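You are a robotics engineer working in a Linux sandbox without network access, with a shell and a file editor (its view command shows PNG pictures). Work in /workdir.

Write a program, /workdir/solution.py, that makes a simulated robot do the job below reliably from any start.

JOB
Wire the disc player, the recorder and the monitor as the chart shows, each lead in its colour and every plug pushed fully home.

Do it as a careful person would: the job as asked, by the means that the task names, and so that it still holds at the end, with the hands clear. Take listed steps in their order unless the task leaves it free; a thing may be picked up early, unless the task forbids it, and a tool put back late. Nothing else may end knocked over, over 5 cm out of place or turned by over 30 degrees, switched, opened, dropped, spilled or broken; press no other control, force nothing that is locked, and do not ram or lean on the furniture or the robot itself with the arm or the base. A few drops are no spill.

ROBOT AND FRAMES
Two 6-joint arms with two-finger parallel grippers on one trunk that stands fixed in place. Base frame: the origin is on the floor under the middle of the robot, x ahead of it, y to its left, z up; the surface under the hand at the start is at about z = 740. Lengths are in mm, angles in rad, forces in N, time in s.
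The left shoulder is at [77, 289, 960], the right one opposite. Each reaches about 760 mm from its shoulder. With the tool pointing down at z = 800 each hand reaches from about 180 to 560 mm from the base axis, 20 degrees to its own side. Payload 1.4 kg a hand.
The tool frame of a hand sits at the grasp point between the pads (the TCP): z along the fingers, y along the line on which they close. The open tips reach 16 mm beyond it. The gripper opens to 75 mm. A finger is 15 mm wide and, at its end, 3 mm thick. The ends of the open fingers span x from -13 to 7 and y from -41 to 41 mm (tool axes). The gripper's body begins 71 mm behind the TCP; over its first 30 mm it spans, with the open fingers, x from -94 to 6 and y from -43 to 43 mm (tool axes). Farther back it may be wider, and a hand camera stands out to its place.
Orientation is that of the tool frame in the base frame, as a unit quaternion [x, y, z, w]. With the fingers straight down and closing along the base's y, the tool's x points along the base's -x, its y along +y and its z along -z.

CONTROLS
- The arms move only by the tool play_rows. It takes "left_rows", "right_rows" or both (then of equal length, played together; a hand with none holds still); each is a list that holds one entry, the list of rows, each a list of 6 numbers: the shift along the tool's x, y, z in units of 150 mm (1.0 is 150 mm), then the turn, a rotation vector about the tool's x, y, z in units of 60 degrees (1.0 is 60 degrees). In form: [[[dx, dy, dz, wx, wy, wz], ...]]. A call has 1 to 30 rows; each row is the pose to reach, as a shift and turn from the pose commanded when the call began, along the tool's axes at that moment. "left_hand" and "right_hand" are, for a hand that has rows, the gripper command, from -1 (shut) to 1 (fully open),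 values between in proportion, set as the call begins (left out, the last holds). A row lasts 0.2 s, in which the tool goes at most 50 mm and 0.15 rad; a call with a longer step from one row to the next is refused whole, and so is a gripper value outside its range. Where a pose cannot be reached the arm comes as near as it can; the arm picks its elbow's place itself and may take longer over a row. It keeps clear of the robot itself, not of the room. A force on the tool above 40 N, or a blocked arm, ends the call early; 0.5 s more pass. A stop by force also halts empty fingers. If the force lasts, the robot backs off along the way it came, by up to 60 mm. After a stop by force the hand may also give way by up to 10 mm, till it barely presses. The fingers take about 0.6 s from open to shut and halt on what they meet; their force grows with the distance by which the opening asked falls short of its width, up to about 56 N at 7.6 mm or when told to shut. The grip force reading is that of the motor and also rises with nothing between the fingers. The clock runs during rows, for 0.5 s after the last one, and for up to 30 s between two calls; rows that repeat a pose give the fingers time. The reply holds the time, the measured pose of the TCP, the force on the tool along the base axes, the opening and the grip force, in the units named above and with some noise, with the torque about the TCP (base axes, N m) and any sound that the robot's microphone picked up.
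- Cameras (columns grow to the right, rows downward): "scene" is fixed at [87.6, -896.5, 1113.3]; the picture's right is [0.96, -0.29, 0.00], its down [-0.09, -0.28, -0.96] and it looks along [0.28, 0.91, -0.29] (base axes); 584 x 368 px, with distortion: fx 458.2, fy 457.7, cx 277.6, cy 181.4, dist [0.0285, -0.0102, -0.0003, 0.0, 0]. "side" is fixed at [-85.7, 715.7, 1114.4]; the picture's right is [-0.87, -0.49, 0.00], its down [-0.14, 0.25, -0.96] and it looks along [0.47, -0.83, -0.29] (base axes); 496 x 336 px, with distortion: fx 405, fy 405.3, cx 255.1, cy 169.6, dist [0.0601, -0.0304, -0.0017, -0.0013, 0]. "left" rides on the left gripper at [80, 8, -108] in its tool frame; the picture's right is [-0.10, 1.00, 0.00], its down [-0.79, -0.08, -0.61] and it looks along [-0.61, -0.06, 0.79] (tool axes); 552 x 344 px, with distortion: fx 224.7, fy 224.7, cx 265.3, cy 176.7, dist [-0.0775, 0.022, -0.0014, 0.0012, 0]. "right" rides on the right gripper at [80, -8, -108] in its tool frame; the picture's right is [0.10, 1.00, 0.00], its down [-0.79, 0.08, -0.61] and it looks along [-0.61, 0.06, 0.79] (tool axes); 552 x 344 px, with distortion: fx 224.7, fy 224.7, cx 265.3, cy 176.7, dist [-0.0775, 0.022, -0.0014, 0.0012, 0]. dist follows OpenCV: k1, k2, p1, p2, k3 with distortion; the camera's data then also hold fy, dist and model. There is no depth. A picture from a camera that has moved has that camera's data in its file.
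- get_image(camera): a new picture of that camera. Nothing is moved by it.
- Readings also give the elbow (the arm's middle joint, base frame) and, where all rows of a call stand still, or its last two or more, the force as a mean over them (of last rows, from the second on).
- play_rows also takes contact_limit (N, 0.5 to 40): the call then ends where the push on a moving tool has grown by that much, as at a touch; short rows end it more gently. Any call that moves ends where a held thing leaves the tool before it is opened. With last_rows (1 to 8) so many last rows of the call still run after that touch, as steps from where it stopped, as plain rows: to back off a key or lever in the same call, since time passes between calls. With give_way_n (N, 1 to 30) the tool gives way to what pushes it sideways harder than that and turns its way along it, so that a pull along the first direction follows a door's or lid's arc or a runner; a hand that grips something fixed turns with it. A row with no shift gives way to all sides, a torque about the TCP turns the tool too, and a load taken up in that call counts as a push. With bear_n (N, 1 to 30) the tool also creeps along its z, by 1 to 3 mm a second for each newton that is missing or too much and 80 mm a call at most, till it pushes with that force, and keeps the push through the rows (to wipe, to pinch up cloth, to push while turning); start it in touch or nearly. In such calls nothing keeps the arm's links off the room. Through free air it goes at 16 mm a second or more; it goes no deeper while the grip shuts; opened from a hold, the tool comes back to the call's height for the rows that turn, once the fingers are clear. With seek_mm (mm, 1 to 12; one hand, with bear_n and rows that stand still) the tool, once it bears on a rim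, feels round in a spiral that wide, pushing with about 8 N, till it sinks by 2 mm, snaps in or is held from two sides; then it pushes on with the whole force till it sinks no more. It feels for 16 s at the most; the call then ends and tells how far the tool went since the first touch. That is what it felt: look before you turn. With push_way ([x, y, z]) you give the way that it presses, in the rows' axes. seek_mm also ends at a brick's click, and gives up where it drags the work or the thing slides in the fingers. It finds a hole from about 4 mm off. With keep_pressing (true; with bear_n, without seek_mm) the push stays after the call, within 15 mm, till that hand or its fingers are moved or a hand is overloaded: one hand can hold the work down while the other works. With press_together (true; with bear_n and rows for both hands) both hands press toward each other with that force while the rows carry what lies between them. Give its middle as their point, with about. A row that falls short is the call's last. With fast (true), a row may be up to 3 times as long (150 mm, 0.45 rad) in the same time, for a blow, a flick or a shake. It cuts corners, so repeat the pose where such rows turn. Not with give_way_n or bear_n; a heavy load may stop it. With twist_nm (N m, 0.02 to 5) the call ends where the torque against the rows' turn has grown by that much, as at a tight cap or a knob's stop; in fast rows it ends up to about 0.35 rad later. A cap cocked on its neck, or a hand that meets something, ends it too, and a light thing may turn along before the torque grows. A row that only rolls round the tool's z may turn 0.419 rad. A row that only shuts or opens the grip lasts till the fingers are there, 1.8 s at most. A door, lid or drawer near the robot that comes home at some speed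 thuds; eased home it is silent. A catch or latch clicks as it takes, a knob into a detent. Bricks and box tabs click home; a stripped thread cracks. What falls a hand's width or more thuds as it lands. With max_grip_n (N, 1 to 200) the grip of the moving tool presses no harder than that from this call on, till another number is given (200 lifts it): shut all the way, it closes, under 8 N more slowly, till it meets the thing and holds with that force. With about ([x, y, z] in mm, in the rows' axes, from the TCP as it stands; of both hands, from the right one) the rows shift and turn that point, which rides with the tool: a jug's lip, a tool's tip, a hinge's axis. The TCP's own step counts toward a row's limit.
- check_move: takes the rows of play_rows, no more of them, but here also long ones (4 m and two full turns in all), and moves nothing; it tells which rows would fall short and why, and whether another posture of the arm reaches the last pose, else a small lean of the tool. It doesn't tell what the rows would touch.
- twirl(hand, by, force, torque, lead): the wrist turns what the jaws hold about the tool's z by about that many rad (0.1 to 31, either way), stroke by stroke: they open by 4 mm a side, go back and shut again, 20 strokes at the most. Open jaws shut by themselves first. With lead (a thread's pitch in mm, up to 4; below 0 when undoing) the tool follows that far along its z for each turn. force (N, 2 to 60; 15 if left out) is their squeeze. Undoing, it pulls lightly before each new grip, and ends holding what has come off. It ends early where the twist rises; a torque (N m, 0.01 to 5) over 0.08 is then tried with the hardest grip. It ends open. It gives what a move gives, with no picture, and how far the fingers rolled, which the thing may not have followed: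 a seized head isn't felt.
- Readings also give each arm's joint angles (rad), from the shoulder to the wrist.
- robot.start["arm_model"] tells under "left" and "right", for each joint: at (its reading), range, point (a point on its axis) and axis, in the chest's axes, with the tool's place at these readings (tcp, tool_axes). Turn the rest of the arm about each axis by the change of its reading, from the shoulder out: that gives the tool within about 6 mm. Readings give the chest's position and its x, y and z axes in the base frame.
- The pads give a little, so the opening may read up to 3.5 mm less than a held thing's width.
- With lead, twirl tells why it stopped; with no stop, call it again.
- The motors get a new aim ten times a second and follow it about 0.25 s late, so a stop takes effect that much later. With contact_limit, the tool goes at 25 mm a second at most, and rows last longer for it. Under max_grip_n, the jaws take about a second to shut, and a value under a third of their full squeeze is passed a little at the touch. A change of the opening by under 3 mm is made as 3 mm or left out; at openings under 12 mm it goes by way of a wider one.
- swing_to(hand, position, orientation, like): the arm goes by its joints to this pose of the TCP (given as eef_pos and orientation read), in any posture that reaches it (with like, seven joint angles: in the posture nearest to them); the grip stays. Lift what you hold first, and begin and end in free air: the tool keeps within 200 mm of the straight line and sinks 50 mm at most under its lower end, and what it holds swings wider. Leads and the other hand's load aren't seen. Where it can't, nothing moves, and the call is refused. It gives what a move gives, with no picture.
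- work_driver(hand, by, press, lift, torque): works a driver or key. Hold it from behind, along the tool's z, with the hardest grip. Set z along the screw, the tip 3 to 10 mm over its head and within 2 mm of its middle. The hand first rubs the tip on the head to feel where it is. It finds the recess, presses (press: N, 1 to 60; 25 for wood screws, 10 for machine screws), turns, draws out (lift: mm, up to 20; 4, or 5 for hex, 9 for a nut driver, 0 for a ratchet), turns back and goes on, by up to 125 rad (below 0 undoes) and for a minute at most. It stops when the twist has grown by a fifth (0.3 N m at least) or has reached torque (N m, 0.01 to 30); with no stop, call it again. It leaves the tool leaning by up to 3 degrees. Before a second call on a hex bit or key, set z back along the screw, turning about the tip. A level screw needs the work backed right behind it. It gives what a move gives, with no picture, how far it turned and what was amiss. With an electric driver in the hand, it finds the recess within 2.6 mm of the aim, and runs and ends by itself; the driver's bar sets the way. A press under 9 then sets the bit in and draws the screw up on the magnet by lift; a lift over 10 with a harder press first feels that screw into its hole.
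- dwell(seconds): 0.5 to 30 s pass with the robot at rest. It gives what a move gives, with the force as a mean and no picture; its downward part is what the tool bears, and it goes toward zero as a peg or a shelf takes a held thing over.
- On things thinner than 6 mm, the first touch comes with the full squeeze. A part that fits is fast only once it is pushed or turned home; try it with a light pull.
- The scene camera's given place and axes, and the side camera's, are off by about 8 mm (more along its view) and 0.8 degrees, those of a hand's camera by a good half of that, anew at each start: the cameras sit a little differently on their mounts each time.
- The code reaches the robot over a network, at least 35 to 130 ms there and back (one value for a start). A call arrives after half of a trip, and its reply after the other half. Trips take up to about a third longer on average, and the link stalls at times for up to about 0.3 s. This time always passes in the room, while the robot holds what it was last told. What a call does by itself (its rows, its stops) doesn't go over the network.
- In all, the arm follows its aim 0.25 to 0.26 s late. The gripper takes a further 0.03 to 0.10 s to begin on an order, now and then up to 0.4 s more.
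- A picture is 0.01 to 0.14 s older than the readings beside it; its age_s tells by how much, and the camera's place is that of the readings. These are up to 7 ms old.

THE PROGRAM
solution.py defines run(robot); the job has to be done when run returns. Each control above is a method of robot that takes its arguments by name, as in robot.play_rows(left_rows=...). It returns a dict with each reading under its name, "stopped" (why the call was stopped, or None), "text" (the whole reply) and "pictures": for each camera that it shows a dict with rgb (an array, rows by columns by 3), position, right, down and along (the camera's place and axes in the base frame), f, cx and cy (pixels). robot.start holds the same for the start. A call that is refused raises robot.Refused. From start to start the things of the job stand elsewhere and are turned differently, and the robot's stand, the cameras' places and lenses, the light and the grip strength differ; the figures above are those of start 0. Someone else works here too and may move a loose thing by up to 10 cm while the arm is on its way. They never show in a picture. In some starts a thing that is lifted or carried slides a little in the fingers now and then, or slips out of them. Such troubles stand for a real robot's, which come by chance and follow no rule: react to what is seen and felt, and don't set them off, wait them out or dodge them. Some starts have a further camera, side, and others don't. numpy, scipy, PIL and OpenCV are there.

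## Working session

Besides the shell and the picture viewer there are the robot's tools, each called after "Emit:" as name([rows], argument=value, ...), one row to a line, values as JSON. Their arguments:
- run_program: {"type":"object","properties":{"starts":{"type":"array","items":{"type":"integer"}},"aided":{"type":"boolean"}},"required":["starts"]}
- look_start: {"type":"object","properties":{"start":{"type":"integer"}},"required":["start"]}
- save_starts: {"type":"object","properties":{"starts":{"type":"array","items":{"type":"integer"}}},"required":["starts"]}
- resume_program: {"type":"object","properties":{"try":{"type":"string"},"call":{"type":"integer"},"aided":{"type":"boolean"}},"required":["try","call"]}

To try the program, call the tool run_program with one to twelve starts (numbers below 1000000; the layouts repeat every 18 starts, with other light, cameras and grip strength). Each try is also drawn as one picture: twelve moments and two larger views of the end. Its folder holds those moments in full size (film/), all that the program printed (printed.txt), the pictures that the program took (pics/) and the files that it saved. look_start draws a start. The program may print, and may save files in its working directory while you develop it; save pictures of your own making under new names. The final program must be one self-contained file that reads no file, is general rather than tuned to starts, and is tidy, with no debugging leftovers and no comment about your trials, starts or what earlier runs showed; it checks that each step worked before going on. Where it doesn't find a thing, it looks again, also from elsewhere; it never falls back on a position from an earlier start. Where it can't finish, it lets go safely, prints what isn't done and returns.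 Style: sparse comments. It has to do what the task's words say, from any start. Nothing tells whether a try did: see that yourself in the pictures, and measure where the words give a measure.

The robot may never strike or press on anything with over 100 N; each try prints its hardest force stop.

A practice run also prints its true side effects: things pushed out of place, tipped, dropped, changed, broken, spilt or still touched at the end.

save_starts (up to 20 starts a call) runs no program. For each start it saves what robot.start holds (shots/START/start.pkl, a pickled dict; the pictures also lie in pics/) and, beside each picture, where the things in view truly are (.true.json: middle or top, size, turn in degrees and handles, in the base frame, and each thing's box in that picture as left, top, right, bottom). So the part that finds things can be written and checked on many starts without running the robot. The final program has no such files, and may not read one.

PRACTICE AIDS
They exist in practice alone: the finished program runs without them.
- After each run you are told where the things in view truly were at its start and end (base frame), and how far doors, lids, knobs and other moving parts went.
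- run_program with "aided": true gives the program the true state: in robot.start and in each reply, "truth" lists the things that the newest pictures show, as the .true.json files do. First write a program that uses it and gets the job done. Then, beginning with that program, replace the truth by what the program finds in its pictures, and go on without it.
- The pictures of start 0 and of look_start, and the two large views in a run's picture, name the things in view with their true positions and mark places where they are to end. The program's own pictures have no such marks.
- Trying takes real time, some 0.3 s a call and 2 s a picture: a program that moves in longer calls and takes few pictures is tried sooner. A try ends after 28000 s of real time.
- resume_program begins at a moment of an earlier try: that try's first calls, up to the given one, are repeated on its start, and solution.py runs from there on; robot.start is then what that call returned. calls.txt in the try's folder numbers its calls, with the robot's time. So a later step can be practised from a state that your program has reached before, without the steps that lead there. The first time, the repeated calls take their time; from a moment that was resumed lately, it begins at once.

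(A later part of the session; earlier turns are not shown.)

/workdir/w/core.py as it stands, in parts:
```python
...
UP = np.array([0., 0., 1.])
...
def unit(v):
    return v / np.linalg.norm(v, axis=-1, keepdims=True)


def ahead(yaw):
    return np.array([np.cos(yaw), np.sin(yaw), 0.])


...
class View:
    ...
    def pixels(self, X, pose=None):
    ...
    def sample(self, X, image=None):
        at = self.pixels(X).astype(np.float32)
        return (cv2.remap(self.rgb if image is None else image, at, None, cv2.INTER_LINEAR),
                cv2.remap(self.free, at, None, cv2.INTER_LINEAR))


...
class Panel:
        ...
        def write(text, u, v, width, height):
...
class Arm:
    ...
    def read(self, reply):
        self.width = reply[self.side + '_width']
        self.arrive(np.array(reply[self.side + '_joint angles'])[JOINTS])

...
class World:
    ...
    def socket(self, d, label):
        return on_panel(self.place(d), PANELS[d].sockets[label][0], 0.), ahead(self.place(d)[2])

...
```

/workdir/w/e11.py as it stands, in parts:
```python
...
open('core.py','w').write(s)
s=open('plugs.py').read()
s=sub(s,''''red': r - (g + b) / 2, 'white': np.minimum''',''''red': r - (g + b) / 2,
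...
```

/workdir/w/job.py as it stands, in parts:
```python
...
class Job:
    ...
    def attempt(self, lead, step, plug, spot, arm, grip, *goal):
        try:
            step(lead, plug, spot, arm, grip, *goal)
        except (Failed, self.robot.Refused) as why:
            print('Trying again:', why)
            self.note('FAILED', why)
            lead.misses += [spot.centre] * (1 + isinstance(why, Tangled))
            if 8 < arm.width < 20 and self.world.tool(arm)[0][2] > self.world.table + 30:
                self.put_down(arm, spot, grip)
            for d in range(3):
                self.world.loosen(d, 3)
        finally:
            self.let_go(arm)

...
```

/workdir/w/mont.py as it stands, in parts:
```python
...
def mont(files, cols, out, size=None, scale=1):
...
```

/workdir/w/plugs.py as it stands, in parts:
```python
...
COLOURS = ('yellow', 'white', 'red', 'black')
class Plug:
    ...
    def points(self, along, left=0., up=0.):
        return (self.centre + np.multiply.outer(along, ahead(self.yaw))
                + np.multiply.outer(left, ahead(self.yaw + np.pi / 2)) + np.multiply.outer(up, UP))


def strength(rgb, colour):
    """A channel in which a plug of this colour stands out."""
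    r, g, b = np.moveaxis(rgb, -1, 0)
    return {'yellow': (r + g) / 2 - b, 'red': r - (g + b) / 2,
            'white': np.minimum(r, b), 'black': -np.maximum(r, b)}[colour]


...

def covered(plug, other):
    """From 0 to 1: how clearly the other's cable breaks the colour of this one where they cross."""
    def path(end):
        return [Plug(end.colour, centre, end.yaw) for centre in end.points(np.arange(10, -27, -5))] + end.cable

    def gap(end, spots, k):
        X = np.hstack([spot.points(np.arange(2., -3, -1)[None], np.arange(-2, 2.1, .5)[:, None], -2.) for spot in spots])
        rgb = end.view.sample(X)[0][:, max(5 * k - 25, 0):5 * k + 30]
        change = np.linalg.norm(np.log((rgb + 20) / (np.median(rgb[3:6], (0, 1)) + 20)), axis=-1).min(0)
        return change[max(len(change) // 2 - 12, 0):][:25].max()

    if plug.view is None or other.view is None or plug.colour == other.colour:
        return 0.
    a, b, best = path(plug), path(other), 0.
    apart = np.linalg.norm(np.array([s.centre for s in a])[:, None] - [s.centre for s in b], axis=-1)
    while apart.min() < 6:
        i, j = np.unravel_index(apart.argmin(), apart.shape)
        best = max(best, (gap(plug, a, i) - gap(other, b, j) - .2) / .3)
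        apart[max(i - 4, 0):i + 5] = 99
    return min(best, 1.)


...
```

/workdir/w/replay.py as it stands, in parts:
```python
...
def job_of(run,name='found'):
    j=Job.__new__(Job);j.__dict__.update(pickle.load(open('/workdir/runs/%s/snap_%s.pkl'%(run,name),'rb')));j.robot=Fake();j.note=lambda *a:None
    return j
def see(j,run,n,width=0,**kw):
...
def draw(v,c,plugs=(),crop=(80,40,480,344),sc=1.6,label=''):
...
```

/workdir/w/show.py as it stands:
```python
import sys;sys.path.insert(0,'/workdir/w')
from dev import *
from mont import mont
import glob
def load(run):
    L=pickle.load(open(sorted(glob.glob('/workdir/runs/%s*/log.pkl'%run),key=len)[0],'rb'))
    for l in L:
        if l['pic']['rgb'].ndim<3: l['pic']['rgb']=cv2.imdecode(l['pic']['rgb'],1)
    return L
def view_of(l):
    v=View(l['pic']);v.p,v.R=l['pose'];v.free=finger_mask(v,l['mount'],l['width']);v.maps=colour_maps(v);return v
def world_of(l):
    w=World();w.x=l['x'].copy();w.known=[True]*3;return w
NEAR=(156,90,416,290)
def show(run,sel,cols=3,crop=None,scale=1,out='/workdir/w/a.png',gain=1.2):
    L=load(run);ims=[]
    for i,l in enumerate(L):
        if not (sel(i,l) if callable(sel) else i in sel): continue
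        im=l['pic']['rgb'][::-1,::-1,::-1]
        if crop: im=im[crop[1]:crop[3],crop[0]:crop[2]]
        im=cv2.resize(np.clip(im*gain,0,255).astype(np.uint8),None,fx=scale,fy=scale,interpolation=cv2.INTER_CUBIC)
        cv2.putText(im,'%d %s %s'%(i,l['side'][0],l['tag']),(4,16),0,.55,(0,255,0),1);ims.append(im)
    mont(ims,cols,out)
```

View /workdir/w/a.png

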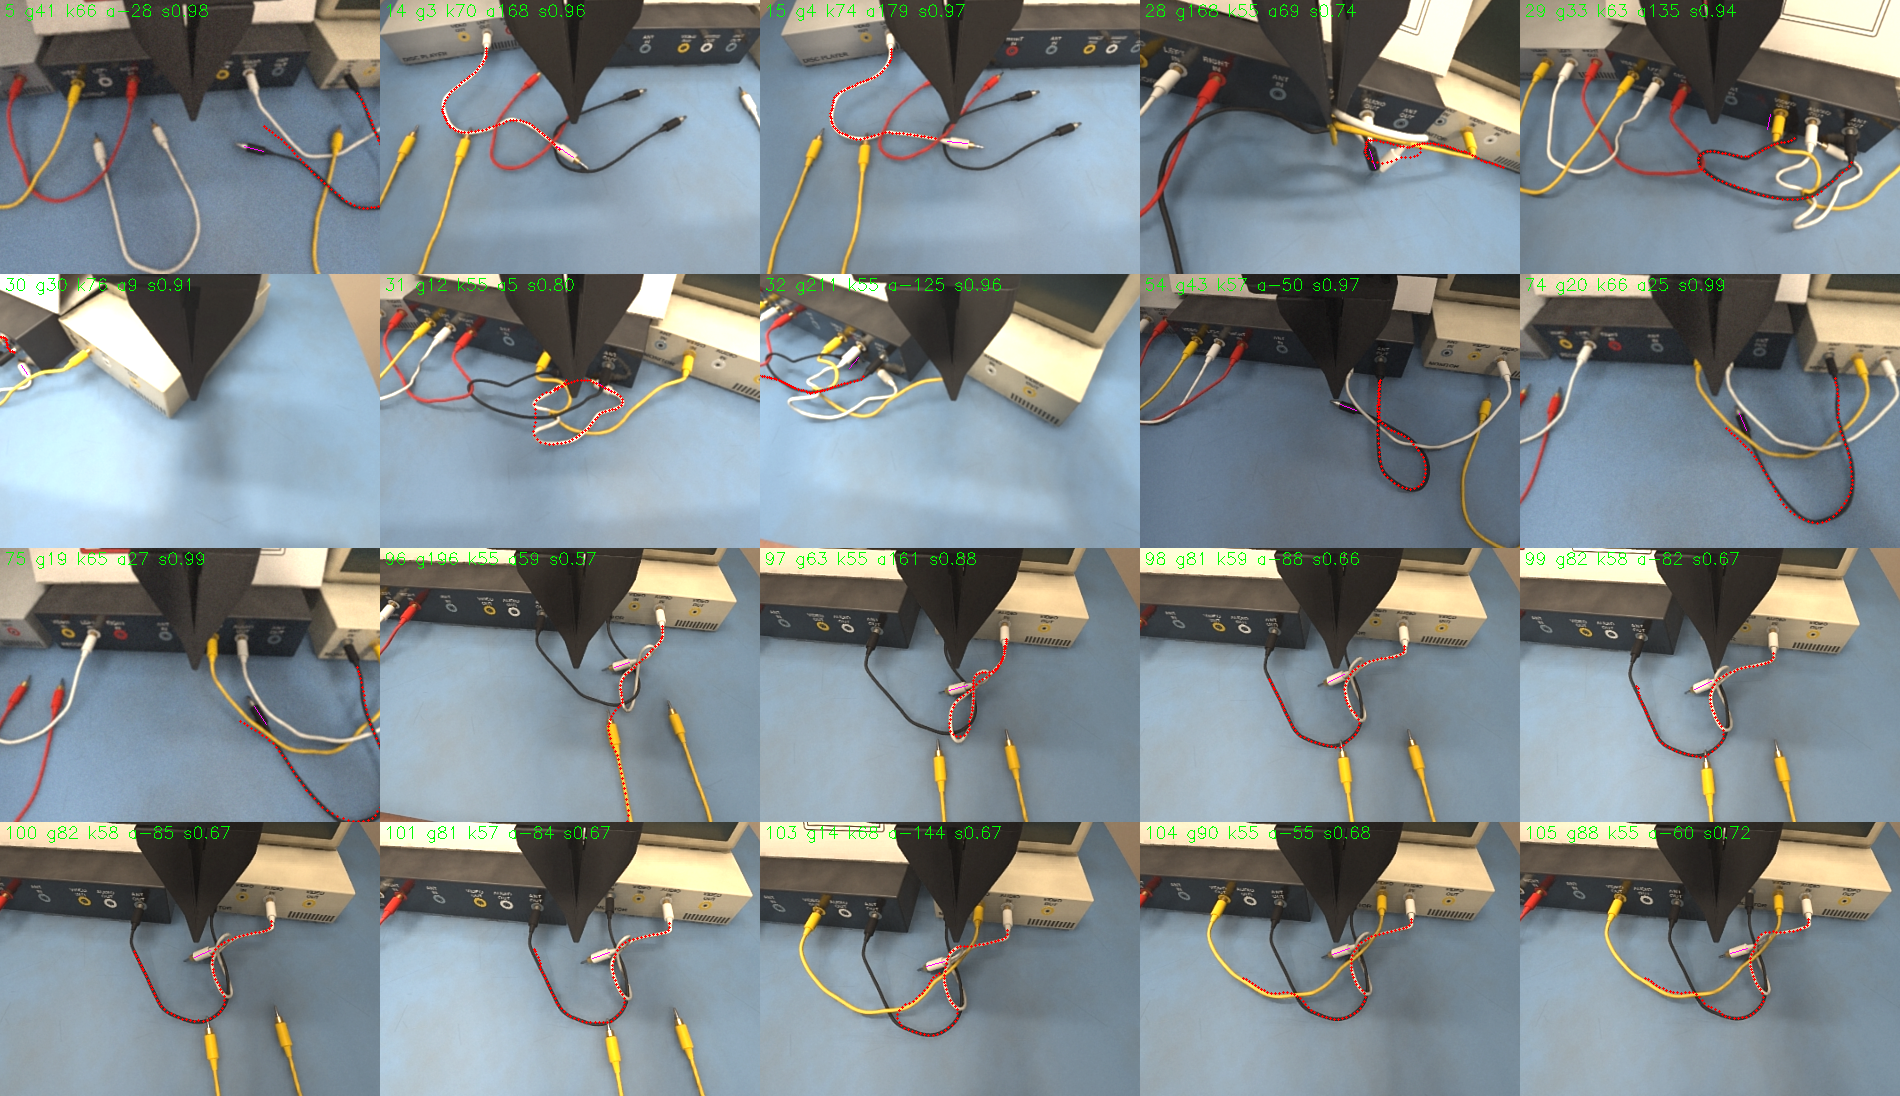

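```bash
cd /workdir/w && cat > tr2.py <<'E'
from plugs import *
def cable_map(plug):
    """From 0 to 1: how much each pixel looks like this plug's cable; a half where it may be hidden."""
    view = plug.view
    ridge = cv2.morphologyEx(strength(view.rgb, plug.colour), cv2.MORPH_TOPHAT, np.ones((11, 11)))
    own = view.maps[plug.colour] * view.free
    level = max(np.median(np.r_[ridge[(own > .7) & (ridge > 5)], 30]), 10)
    others = np.max([view.maps[c] for c in COLOURS if c != plug.colour], 0)
    own = np.maximum(np.clip((ridge / level - .2) / .55, 0, 1) * (1 - others) * view.free, .8 * own)
    return np.maximum(own, .5 * np.maximum(others, 1 - view.free)).astype(np.float32)

def trace_from(socket, way, plug, W=300, K=1.5):
    """The cable from the plug in this socket to a lying one, as places 5 mm apart from the lying one on."""
    seen, bends = cable_map(plug), np.linspace(-.45, .45, 13)
    paths, scores = np.r_[socket - 41 * way, np.arctan2(-way[1], -way[0])][None, None], np.zeros(1)
    best = -np.inf, None
    for k in range(1, 75):
        yaws = paths[:, -1:, 3] + bends
        step = 5 * np.stack([np.cos(yaws), np.sin(yaws), 0 * yaws], -1)
        X = paths[:, -1:, :3] + step
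        X[..., 2] = socket[2] - np.interp(k, (0, 6, 22), (0, 7, 42))
        gain = (plug.view.sample(X, seen)[0] + plug.view.sample(X - step / 2, seen)[0]) / 2 - .8 - K * bends ** 2
        total, ends = (scores[:, None] + gain).ravel(), np.dstack([X, yaws]).reshape(-1, 4)
        gaps = np.linalg.norm((ends[:, :2] - plug.centre[:2]), axis=1)
        order = np.argsort(.3 * np.maximum(gaps - 4.5 * (74 - k), 0) - total)
        cells = (ends[order] / [2.5, 2.5, 1, .2]).round()
        keep = order[np.sort(np.unique(cells, axis=0, return_index=True)[1])[:W]]
        paths, scores = np.hstack([paths[keep // len(bends)], ends[keep, None]]), total[keep]
        if k > 61:
            final = scores - .4 * gaps[keep] - 3 * np.sin(paths[:, -1, 3] - plug.yaw) ** 2
            if final.max() > best[0]:
                best = final.max(), paths[final.argmax()]
    return best
E
cat > t42.py <<'E'
from replay import *
from tr2 import *
D=pickle.load(open('fixedset.pkl','rb'));R=pickle.load(open('fixeddet.pkl','rb'))
def case(i):
    d,r=D[i],R[i];l=d['logs'][r['k']];l=dict(l,pic=dict(l['pic'],rgb=cv2.imdecode(l['pic']['rgb'],1)));return view_of(l),r,l
if __name__=='__main__':
  res=[];ims=[]
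  for i in range(len(D)):
    if R[i] is None: continue
    v,r,l=case(i);p=Plug(r['colour'],r['centre'],r['yaw'],view=v)
    t=time.time();s,P=trace_from(*r['sock'],p);t=time.time()-t
    dy=np.degrees((P[-3,3]-r['yaw']+np.pi)%(2*np.pi)-np.pi)
    old=r['cable'][:26];dev=np.linalg.norm(old[:,None,:2]-P[None,-36:,:2],axis=-1).min(1).max() if len(old) else 0
    res.append((i,len(P),s,dy,dev,len(old)))
    if s<-3 or abs(dy)>35 or dev>10:
        p.cable=[Plug('',x[:3]+UP*4) for x in P]
        im=draw(v,None,[p],crop=(90,70,470,344),sc=1.0,label='%d s%.1f k%d a%.0f d%.0f'%(i,s,len(P),dy,dev))
        for x in old:
            u=v.pixels(x-UP*4);cv2.circle(im,(int(round(551-u[0]))-90,int(round(343-u[1]))-70),1,(255,0,0),-1)
        ims.append(im)
  res=np.array(res);print(len(res),len(ims),t);pickle.dump(res,open('res.pkl','wb'))
  print(np.percentile(res[:,2],[2,5,10,20,50,90,98]),(res[:,5]<26).sum(),(res[:,5]<12).sum())
  pickle.dump(ims,open('ims.pkl','wb'));mont(ims[-25:],5,'a.png')
E
time python3 t42.py
```

```text
328 54 0.23848438262939453
[-15.3 -10.7  -2.6   7.2  11.2  12.5  12.9] 40 34
real	1m28.637s
user	1m28.542s
sys	0m0.150s
```

View /workdir/w/a.png

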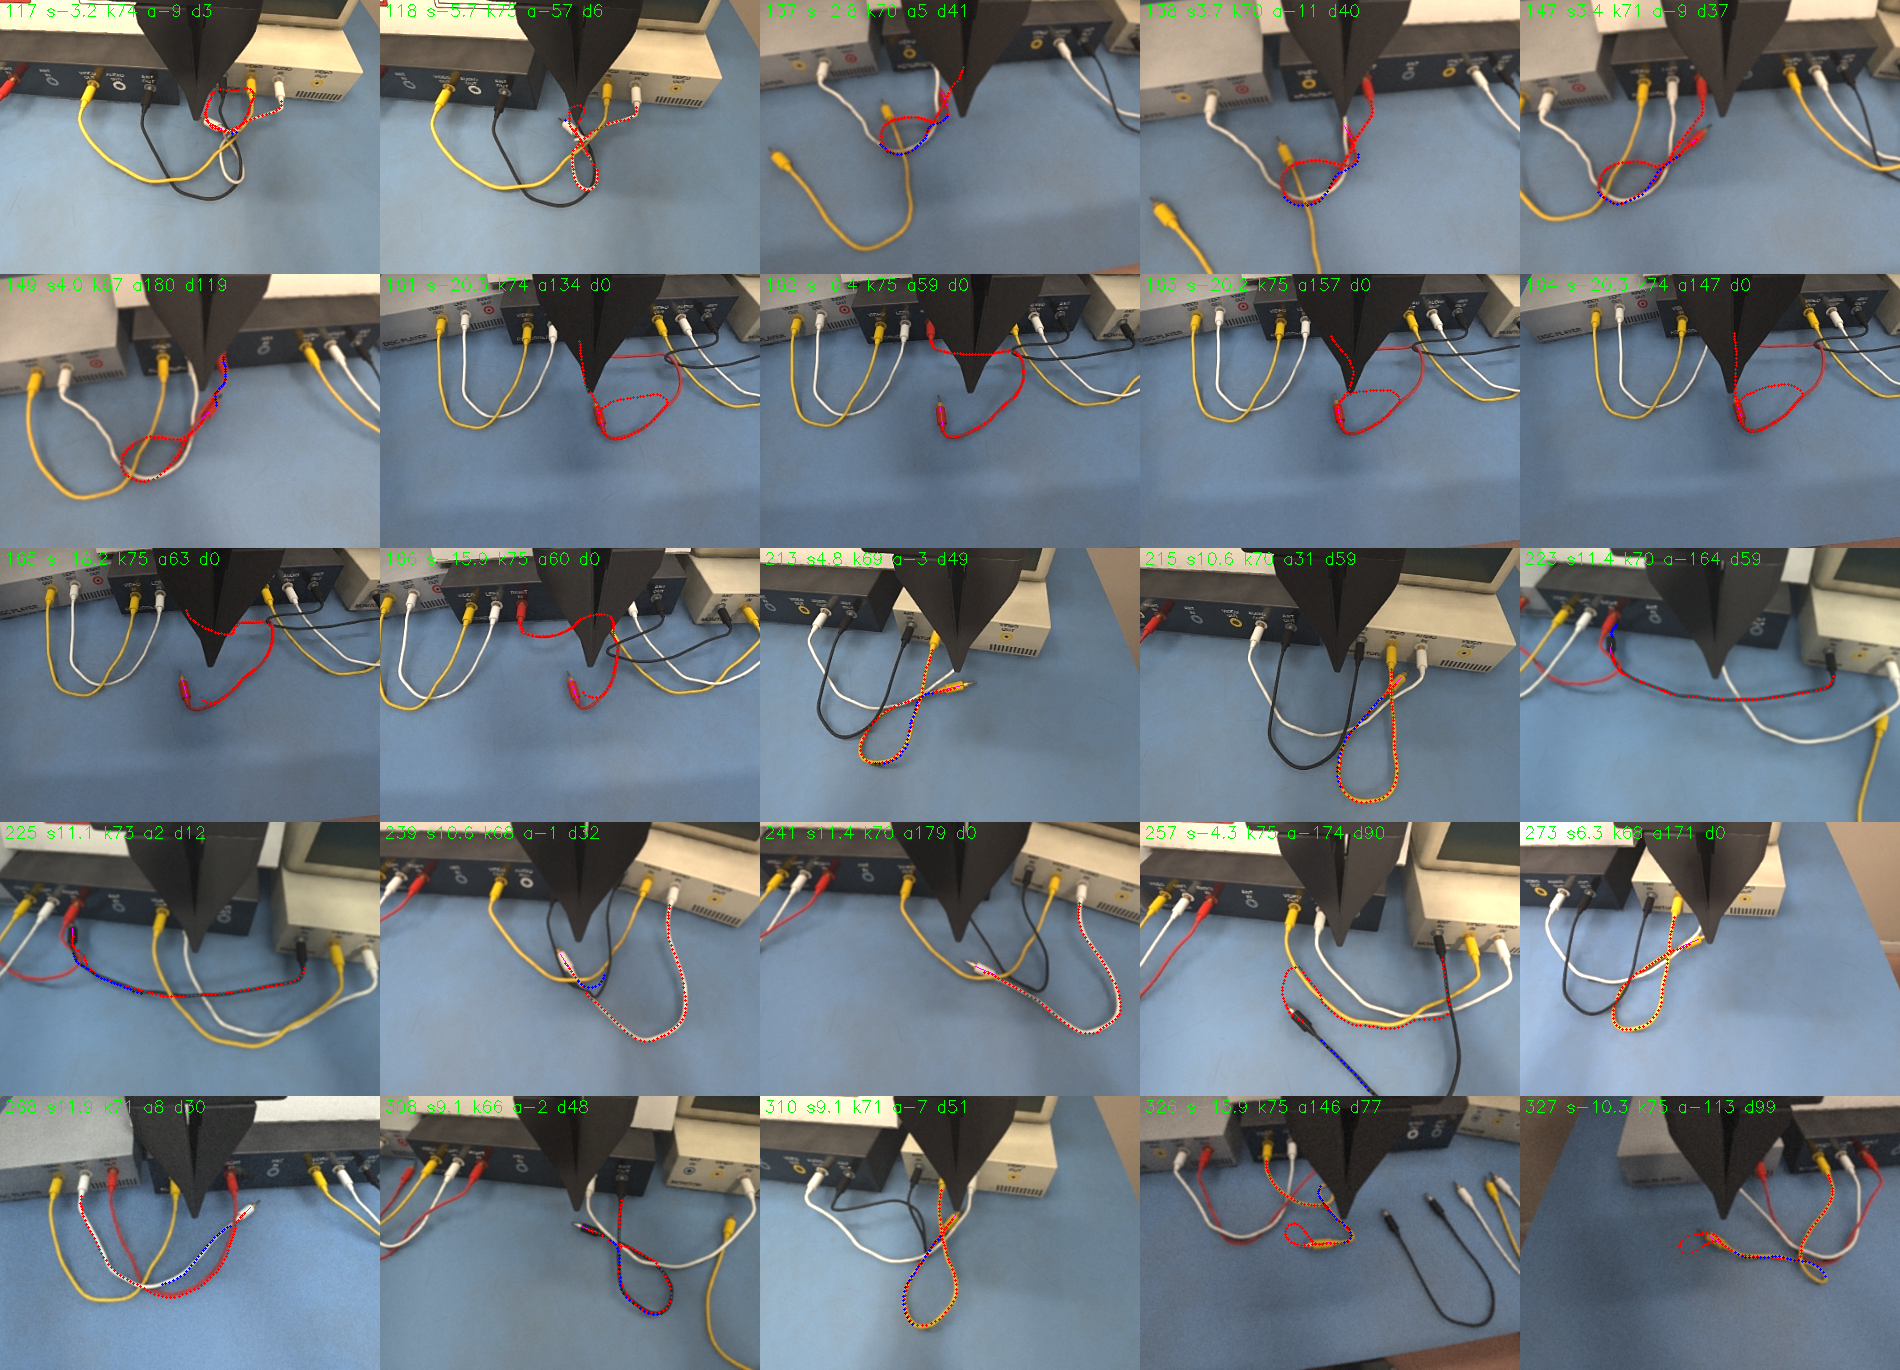

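```bash
cd /workdir/w && python3 - <<'E'
s=open('tr2.py').read()
s=s.replace("W=300, K=1.5):","W=300, K=1.5, K2=0):")
s=s.replace("- .8 - K * bends ** 2\n","- .8 - K * bends ** 2\n        gain -= K2 * (bends - (paths[:, -1, 3] - paths[:, -min(k, 2), 3])[:, None]) ** 2\n")
open('tr2.py','w').write(s)
E
cat > t43.py <<'E'
from t42 import *
cases=[case(i)[:2] for i in (137,138,147,149,213,215,273,308,310,54)]
j=job_of('063_start221');run='062_start221'
for n in (404,440,471): see(j,run,n,doubt=1.5)
for n,c,y in ((508,(442,-366),-71),(542,(478,-348),-47),(554,(459,-324),179),(581,(481,-328),157),(595,(473,-324),15)):
    v=see(j,run,n,doubt=1.5);cases.append((v,dict(colour='yellow',centre=np.r_[c,j.world.table+6.5],yaw=np.radians(y),sock=j.world.socket(2,'VIDEO IN'))))
pickle.dump(cases,open('cases.pkl','wb'))
E
python3 t43.py; cat > t44.py <<'E'
from replay import *
from tr2 import *
cases=pickle.load(open('cases.pkl','rb'))
def pic(v,p,P,label):
    sc=2.2;c=v.pixels(P[:,:3]);m=(c.min(0)+c.max(0))/2
    x0=int(np.clip(m[0]-55,0,440));y0=int(np.clip(m[1]-80,0,184))
    im=cv2.resize(np.clip(v.rgb[y0:y0+160,x0:x0+110,::-1]*1.2,0,255).astype(np.uint8),None,fx=sc,fy=sc,interpolation=cv2.INTER_CUBIC)
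    for k,u in enumerate(c):
        cv2.circle(im,tuple(np.round((u-[x0,y0]+.5)*sc).astype(int).tolist()),1,(0,255,0) if k>len(c)/2 else (255,0,255),-1)
    im=im[::-1,::-1].copy();cv2.putText(im,label,(4,16),0,.5,(0,255,0),1);return im
ims=[]
for kw in eval(sys.argv[1]):
  for i,(v,r) in enumerate(cases):
    p=Plug(r['colour'],r['centre'],r['yaw'],view=v);s,P=trace_from(*r['sock'],p,**kw)
    ims.append(pic(v,p,P,'%d s%.1f %s'%(i,s,list(kw.values()))))
  ims.append(ims[0]*0)
mont(ims,8,'a.png')
E
python3 t44.py "[dict(K=1.5,K2=0),dict(K=4,K2=4)]"
```

```text
(no output)
```

View /workdir/w/a.png

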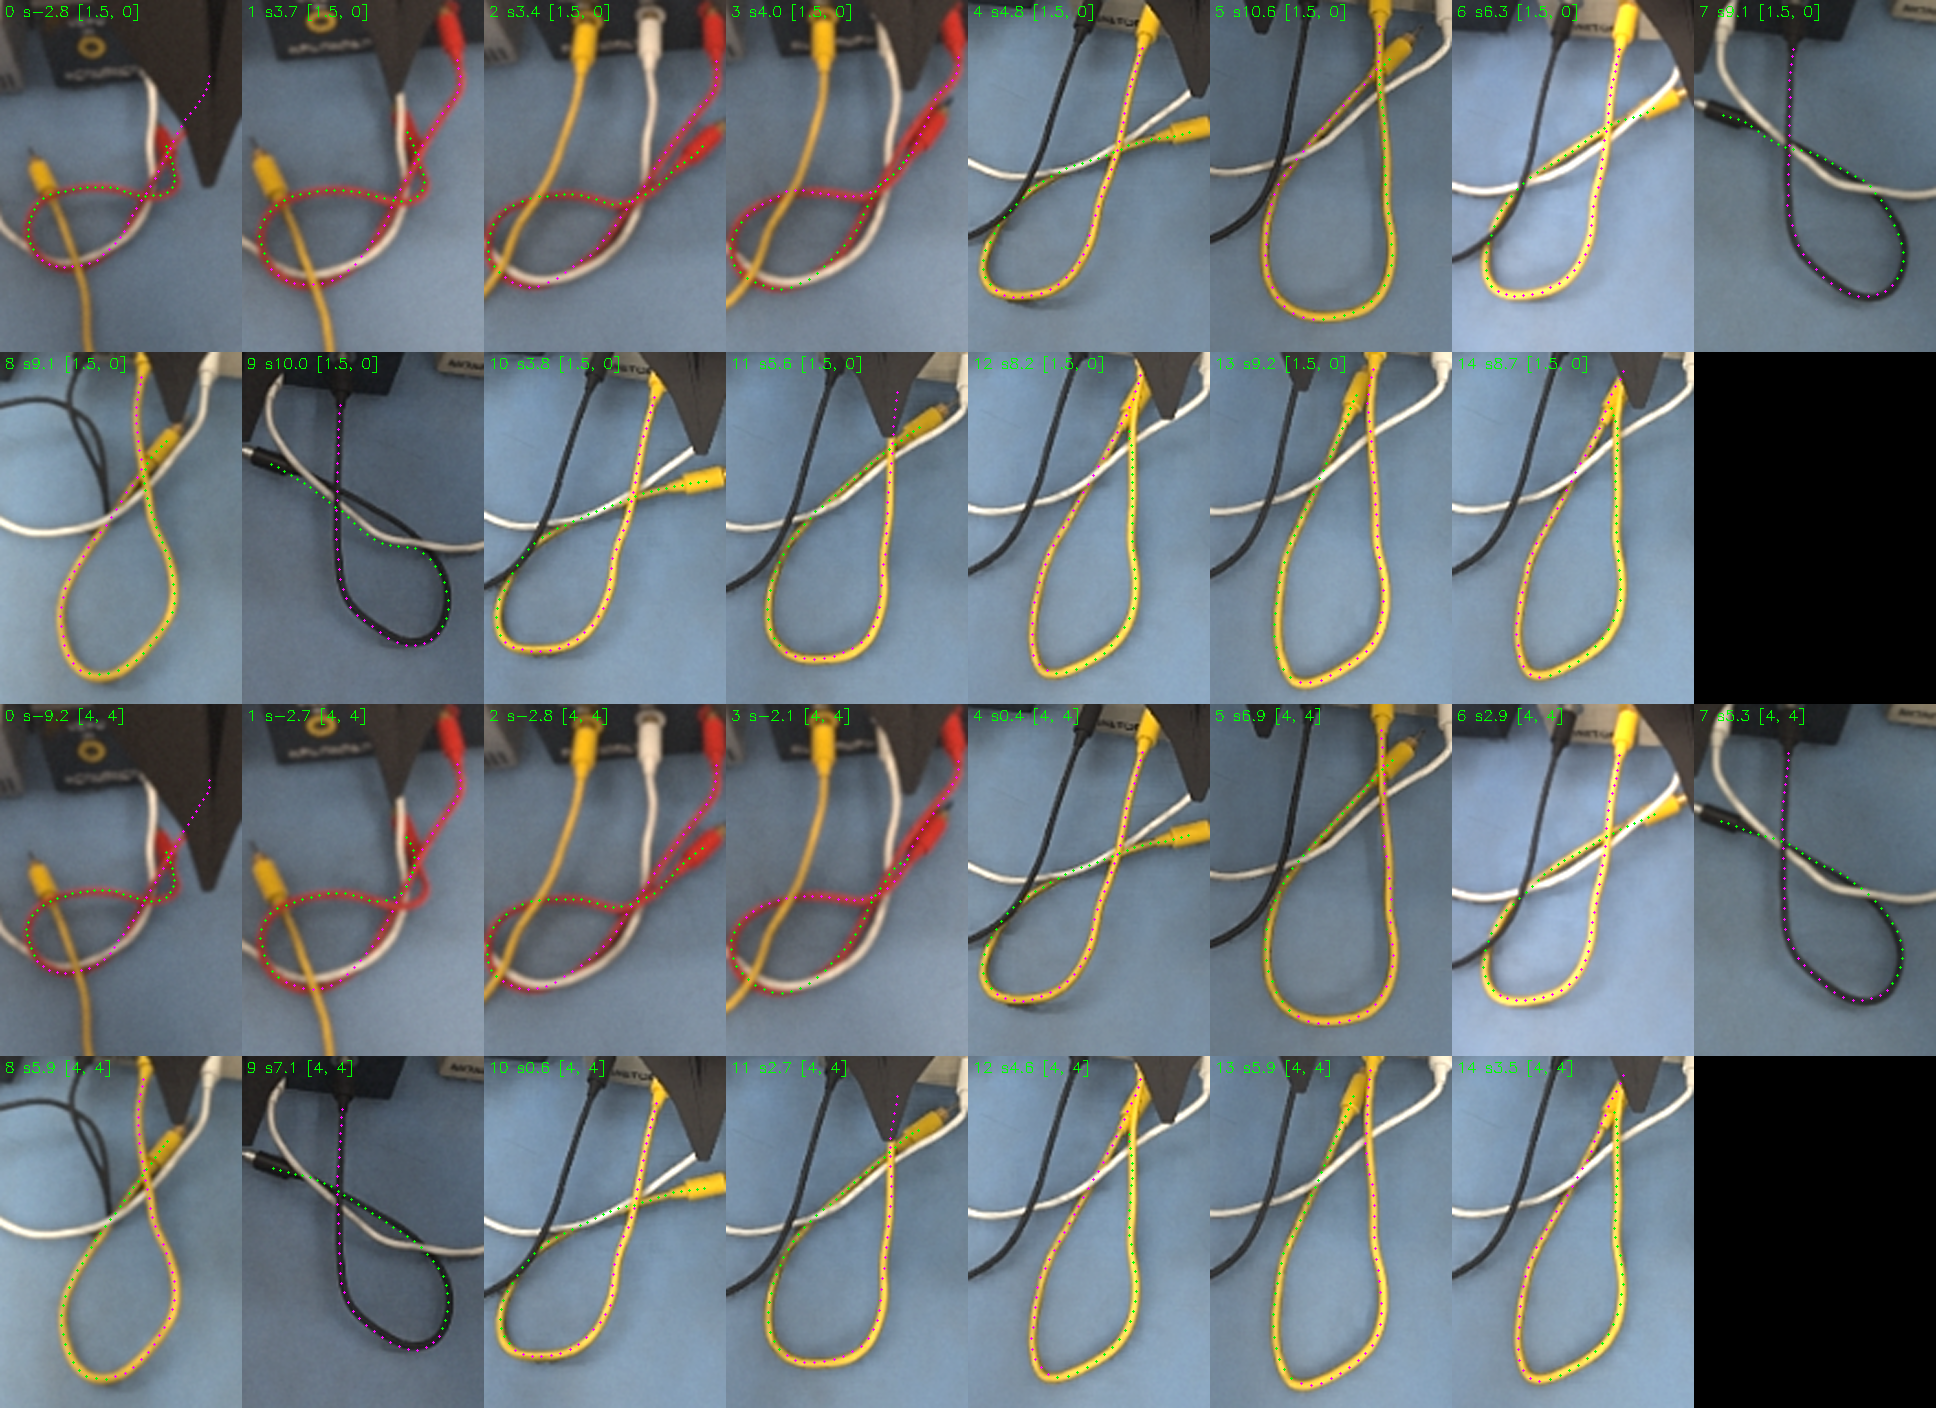

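```bash
cd /workdir/runs && for d in 054_* 055_* 062_*; do s=${d#*start}; echo "$d L$((s%18)) calls $(wc -l < $d/calls.txt): $(sed 's/Trying again: //' $d/printed.txt | tr '\n' ';' | cut -c1-330)"; done; cd ../w; python3 - <<'E'
s=open('tr2.py').read()
s=s.replace("W=300, K=1.5, K2=0):","K=4, K2=4, Y=3, G=.4, W=300):")
s=s.replace("final = scores - .4 * gaps[keep] - 3 * np.sin","final = scores - G * gaps[keep] - Y * np.sin")
open('tr2.py','w').write(s)
E
python3 t44.py "[dict(K=4,K2=4,Y=0,G=.15),dict(K=6,K2=12,Y=1,G=.15)]"
```

```text
054_start108 L0 calls 571: a cable lay beside a white plug;a cable caught;a cable lay beside a yellow plug;
054_start109 L1 calls 447: 
054_start110 L2 calls 430: 
054_start111 L3 calls 465: 
054_start112 L4 calls 506: a white plug had moved;a black plug had moved;the fingers did not get down beside a black lead;
054_start113 L5 calls 550: a cable lay beside a yellow plug;a yellow lead was missed;a cable caught;a cable caught;Put off: a yellow plug lies out of reach;a cable caught;a cable caught;
054_start114 L6 calls 507: a cable lay beside a red plug;the fingers did not get down beside a white lead;the fingers did not get down beside a white lead;a cable caught;
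054_start115 L7 calls 482: a red plug had moved;a cable lay beside a yellow plug;
054_start116 L8 calls 609: the fingers did not get down beside a yellow lead;a yellow plug sat askew in the fingers;a cable lay beside a yellow plug;a cable caught;a cable caught;a cable caught;a cable caught;a cable lay beside a white plug;a cable caught;
055_start117 L9 calls 631: a red plug had moved;a cable lay beside a red plug;a red plug had moved;a red lead was missed;the fingers did not get down beside a red lead;a black plug had moved;
055_start118 L10 calls 455: a cable caught;
055_start119 L11 calls 585: a red plug had moved;a cable lay beside a red plug;the fingers did not get down beside a yellow lead;a yellow lead was missed;Put off: a yellow plug lies out of reach;a cable hung over a yellow plug;a cable caught;a cable caught;
055_start120 L12 calls 608: a cable caught;a cable caught;
055_start121 L13 calls 474: a black lead was missed;
055_start122 L14 calls 501: a cable caught;a cable caught;a black plug had moved;
055_start123 L15 calls 550: a red plug had moved;a cable lay beside a white plug;a cable lay beside a yellow plug;
055_start124 L16 calls 595: a cable lay beside a red plug;the fingers did not get down beside a red lead;a lead slipped out;a red lead was missed;Put off: a red plug lies out of reach;the fingers did not get down beside a yellow lead;the fingers did not get down beside a red lead;a cable caught;a cable caught;a cable caught;
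055_start125 L17 calls 575: a cable caught;a cable caught;a cable caught;a cable caught;
062_start216 L0 calls 548: a cable caught;a cable lay beside a white plug;a cable lay beside a yellow plug;
062_start217 L1 calls 435: 
062_start218 L2 calls 458: a cable lay beside a black plug;a black plug had moved;
062_start219 L3 calls 473: 
062_start220 L4 calls 558: a black plug had moved;a cable hung over a black plug;the fingers did not get down beside a black lead;a black lead was missed;
062_start221 L5 calls 561: a white plug had moved;a yellow plug had moved;the fingers did not get down beside a yellow lead;a cable caught;Put off: a yellow plug lies out of reach;Put off: a yellow plug lies out of reach;Put off: a yellow plug lies out of reach;a cable caught;Put off: a yellow plug lies out of reach;Not done: no yellow plug in VIDEO OUT o
062_start222 L6 calls 488: a cable lay beside a red plug;
062_start223 L7 calls 530: a cable caught;a cable caught;a cable caught;a cable caught;
062_start224 L8 calls 654: the fingers did not get down beside a yellow lead;the fingers did not get down beside a yellow lead;a yellow plug had moved;a yellow plug had moved;a cable caught;a cable lay beside a white plug;a cable caught;a yellow plug had moved;
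```

View /workdir/w/a.png

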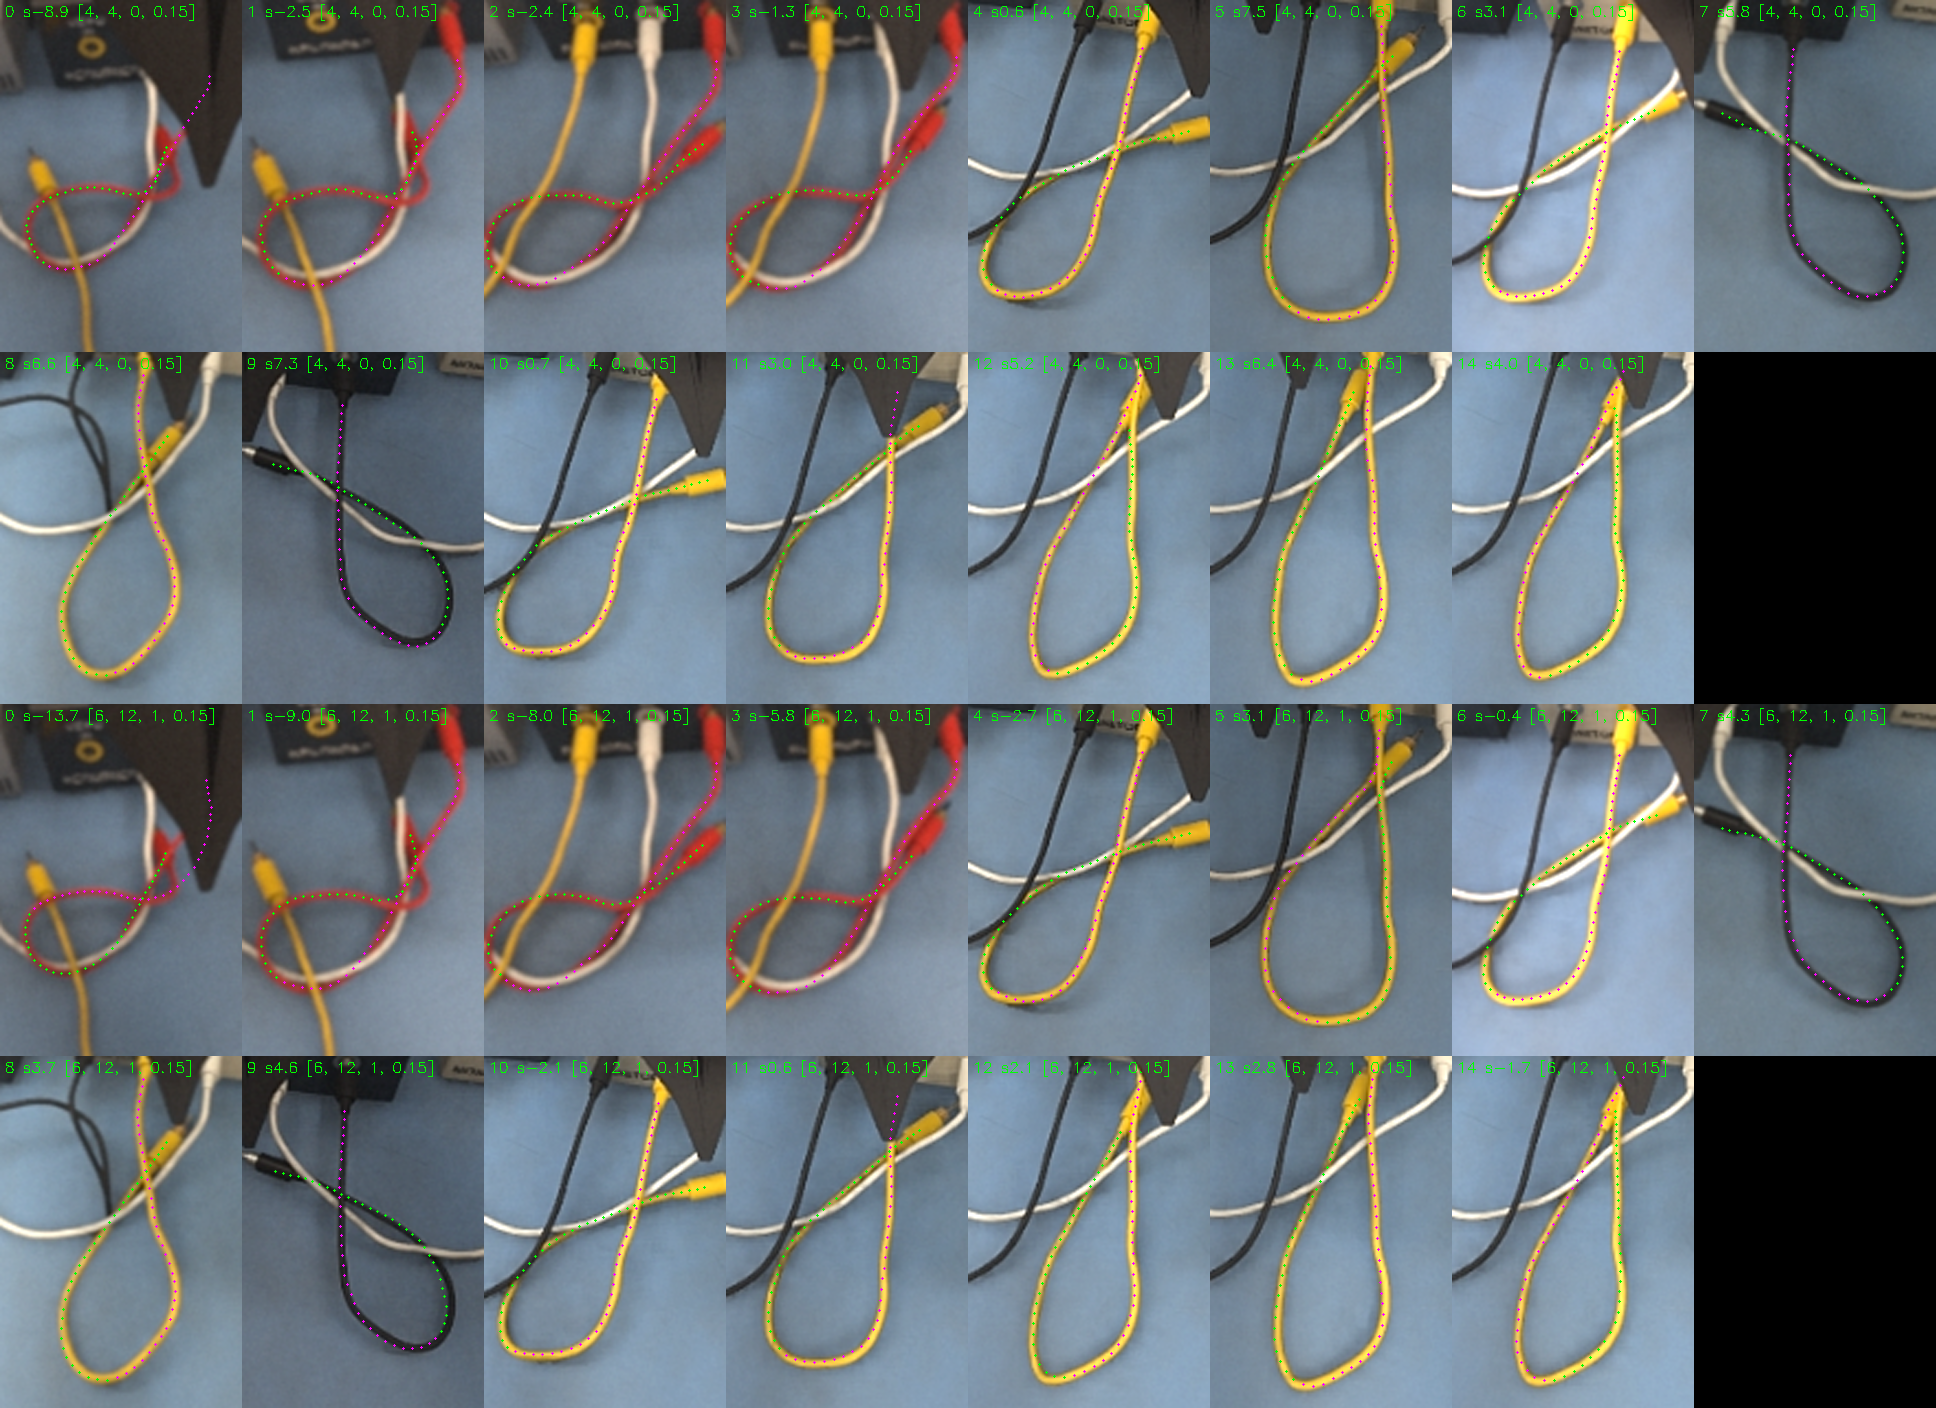

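```bash
cd /workdir/w && cat ed.py && cat > e1.py <<'E'
s=open('plugs.py').read()
old=s[s.index("def covered(plug, other):"):]
new='''def trace_from(socket, way, plug):
    """The cable behind a lying plug, followed all the way from the socket that holds its other end; [] if unclear."""
    view, bends = plug.view, np.linspace(-.45, .45, 13)
    ridge = cv2.morphologyEx(strength(view.rgb, plug.colour), cv2.MORPH_TOPHAT, np.ones((11, 11)))
    own = view.maps[plug.colour] * view.free
    others = np.max([view.maps[colour] for colour in COLOURS if colour != plug.colour], 0)
    ridge = np.clip((ridge / max(np.median(np.r_[ridge[(own > .7) & (ridge > 5)], 30]), 10) - .2) / .55, 0, 1)
    hanging = np.max([ridge * (1 - others) * view.free, .8 * own, .5 - .5 * view.free], 0).astype(np.float32)
    lying = np.maximum(hanging, .5 * others)
    paths, scores = np.r_[socket - 41 * way, np.arctan2(-way[1], -way[0])][None, None], np.zeros(1)
    best, found = -4., []
    for k in range(1, 75):
        yaws = paths[:, -1:, 3] + bends
        step = 5 * np.stack([np.cos(yaws), np.sin(yaws), 0 * yaws], -1)
        X = paths[:, -1:, :3] + step
        X[..., 2] = socket[2] - np.interp(k, (0, 6, 22), (0, 7, 42))
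        seen = np.mean([view.sample(X - step * t, lying if k > 18 else hanging)[0] for t in (0, .5)], 0)
        bent = paths[:, -1:, 3] - paths[:, -min(k, 2), 3:]
        total = (scores[:, None] + seen - .8 - 4 * bends ** 2 - 4 * (bends - bent) ** 2).ravel()
        ends = np.dstack([X, yaws]).reshape(-1, 4)
        gaps = np.linalg.norm(ends[:, :2] - plug.centre[:2], axis=1)
        order = np.argsort(.3 * np.maximum(gaps - 4.5 * (74 - k), 0) - total)
        keep = order[np.sort(np.unique((ends[order] / [2.5, 2.5, 1, .2]).round(), axis=0, return_index=True)[1])[:300]]
        paths, scores = np.hstack([paths[keep // len(bends)], ends[keep, None]]), total[keep]
        final = scores - .3 * gaps[keep] - 1.5 * np.sin(paths[:, -1, 3] - plug.yaw) ** 2
        if k > 61 and final.max() > best:
            best, found = final.max(), paths[final.argmax(), -7::-1]
    trace_from.best = best
    return [Plug(plug.colour, spot[:3] + UP * 3.5, spot[3]) for spot in found]


'''
s=s.replace(old,new+old);open('plugs.py','w').write(s)
E
python3 e1.py; cat > t45.py <<'E'
from replay import *
D=pickle.load(open('fixedset.pkl','rb'));R=pickle.load(open('fixeddet.pkl','rb'))
def case(i):
    d,r=D[i],R[i];l=d['logs'][r['k']];l=dict(l,pic=dict(l['pic'],rgb=cv2.imdecode(l['pic']['rgb'],1)));return view_of(l),r,l
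def pic(v,p,P,label,old=()):
    sc=1.5;c=v.pixels(np.array([s.centre for s in P])-UP*3.5);m=(c.min(0)+c.max(0))/2
    x0=int(np.clip(m[0]-90,0,372));y0=int(np.clip(m[1]-90,0,164))
    im=cv2.resize(np.clip(v.rgb[y0:y0+180,x0:x0+180,::-1]*1.2,0,255).astype(np.uint8),None,fx=sc,fy=sc,interpolation=cv2.INTER_CUBIC)
    px=lambda u:tuple(np.round((u-[x0,y0]+.5)*sc).astype(int).tolist())
    for k,u in enumerate(c): cv2.circle(im,px(u),1,(0,255,0) if k<26 else (255,0,255),-1)
    cv2.circle(im,px(v.pixels(p.points(20.))),3,(255,0,0),-1)
    im=im[::-1,::-1].copy();cv2.putText(im,label,(4,16),0,.5,(0,255,0),1);return im
ims=[];n=0;bad=0
for i in range(len(D)+5):
    if i<len(D): v,r,l=case(i)
    else: v,r=pickle.load(open('cases.pkl','rb'))[10+i-len(D)];r['cable']=[];l=None
    p=Plug(r['colour'],r['centre'],r['yaw'],view=v)
    P=trace_from(*r['sock'],p)
    if not P: n+=1;continue
    dy=np.degrees(np.arccos(unit((p.centre-P[0].centre)*[1,1,0])@ahead(p.yaw)))
    X=np.array([s.centre for s in P]);old=r['cable'][:26]
    dev=np.linalg.norm(old[:,None,:2]-X[None,:30,:2],axis=-1).min(1).max() if len(old) else 99
    if trace_from.best<0 or dy>35 or dev>10 or len(old)<12:
        ims.append(pic(v,p,P,'%d s%.1f a%.0f d%.0f n%d'%(i,trace_from.best,dy,dev,len(old))))
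print(n,len(ims));mont(ims[:42],7,'a.png')
E
time python3 t45.py
```

```text
def sub(s,a,b):
    assert s.count(a)==1,(s.count(a),a)
    return s.replace(a,b)
def between(s,a,b,new):
    i=s.index(a);j=s.index(b,i);return s[:i]+new+s[j:]
37 34
real	1m30.399s
user	1m30.299s
sys	0m0.207s
```

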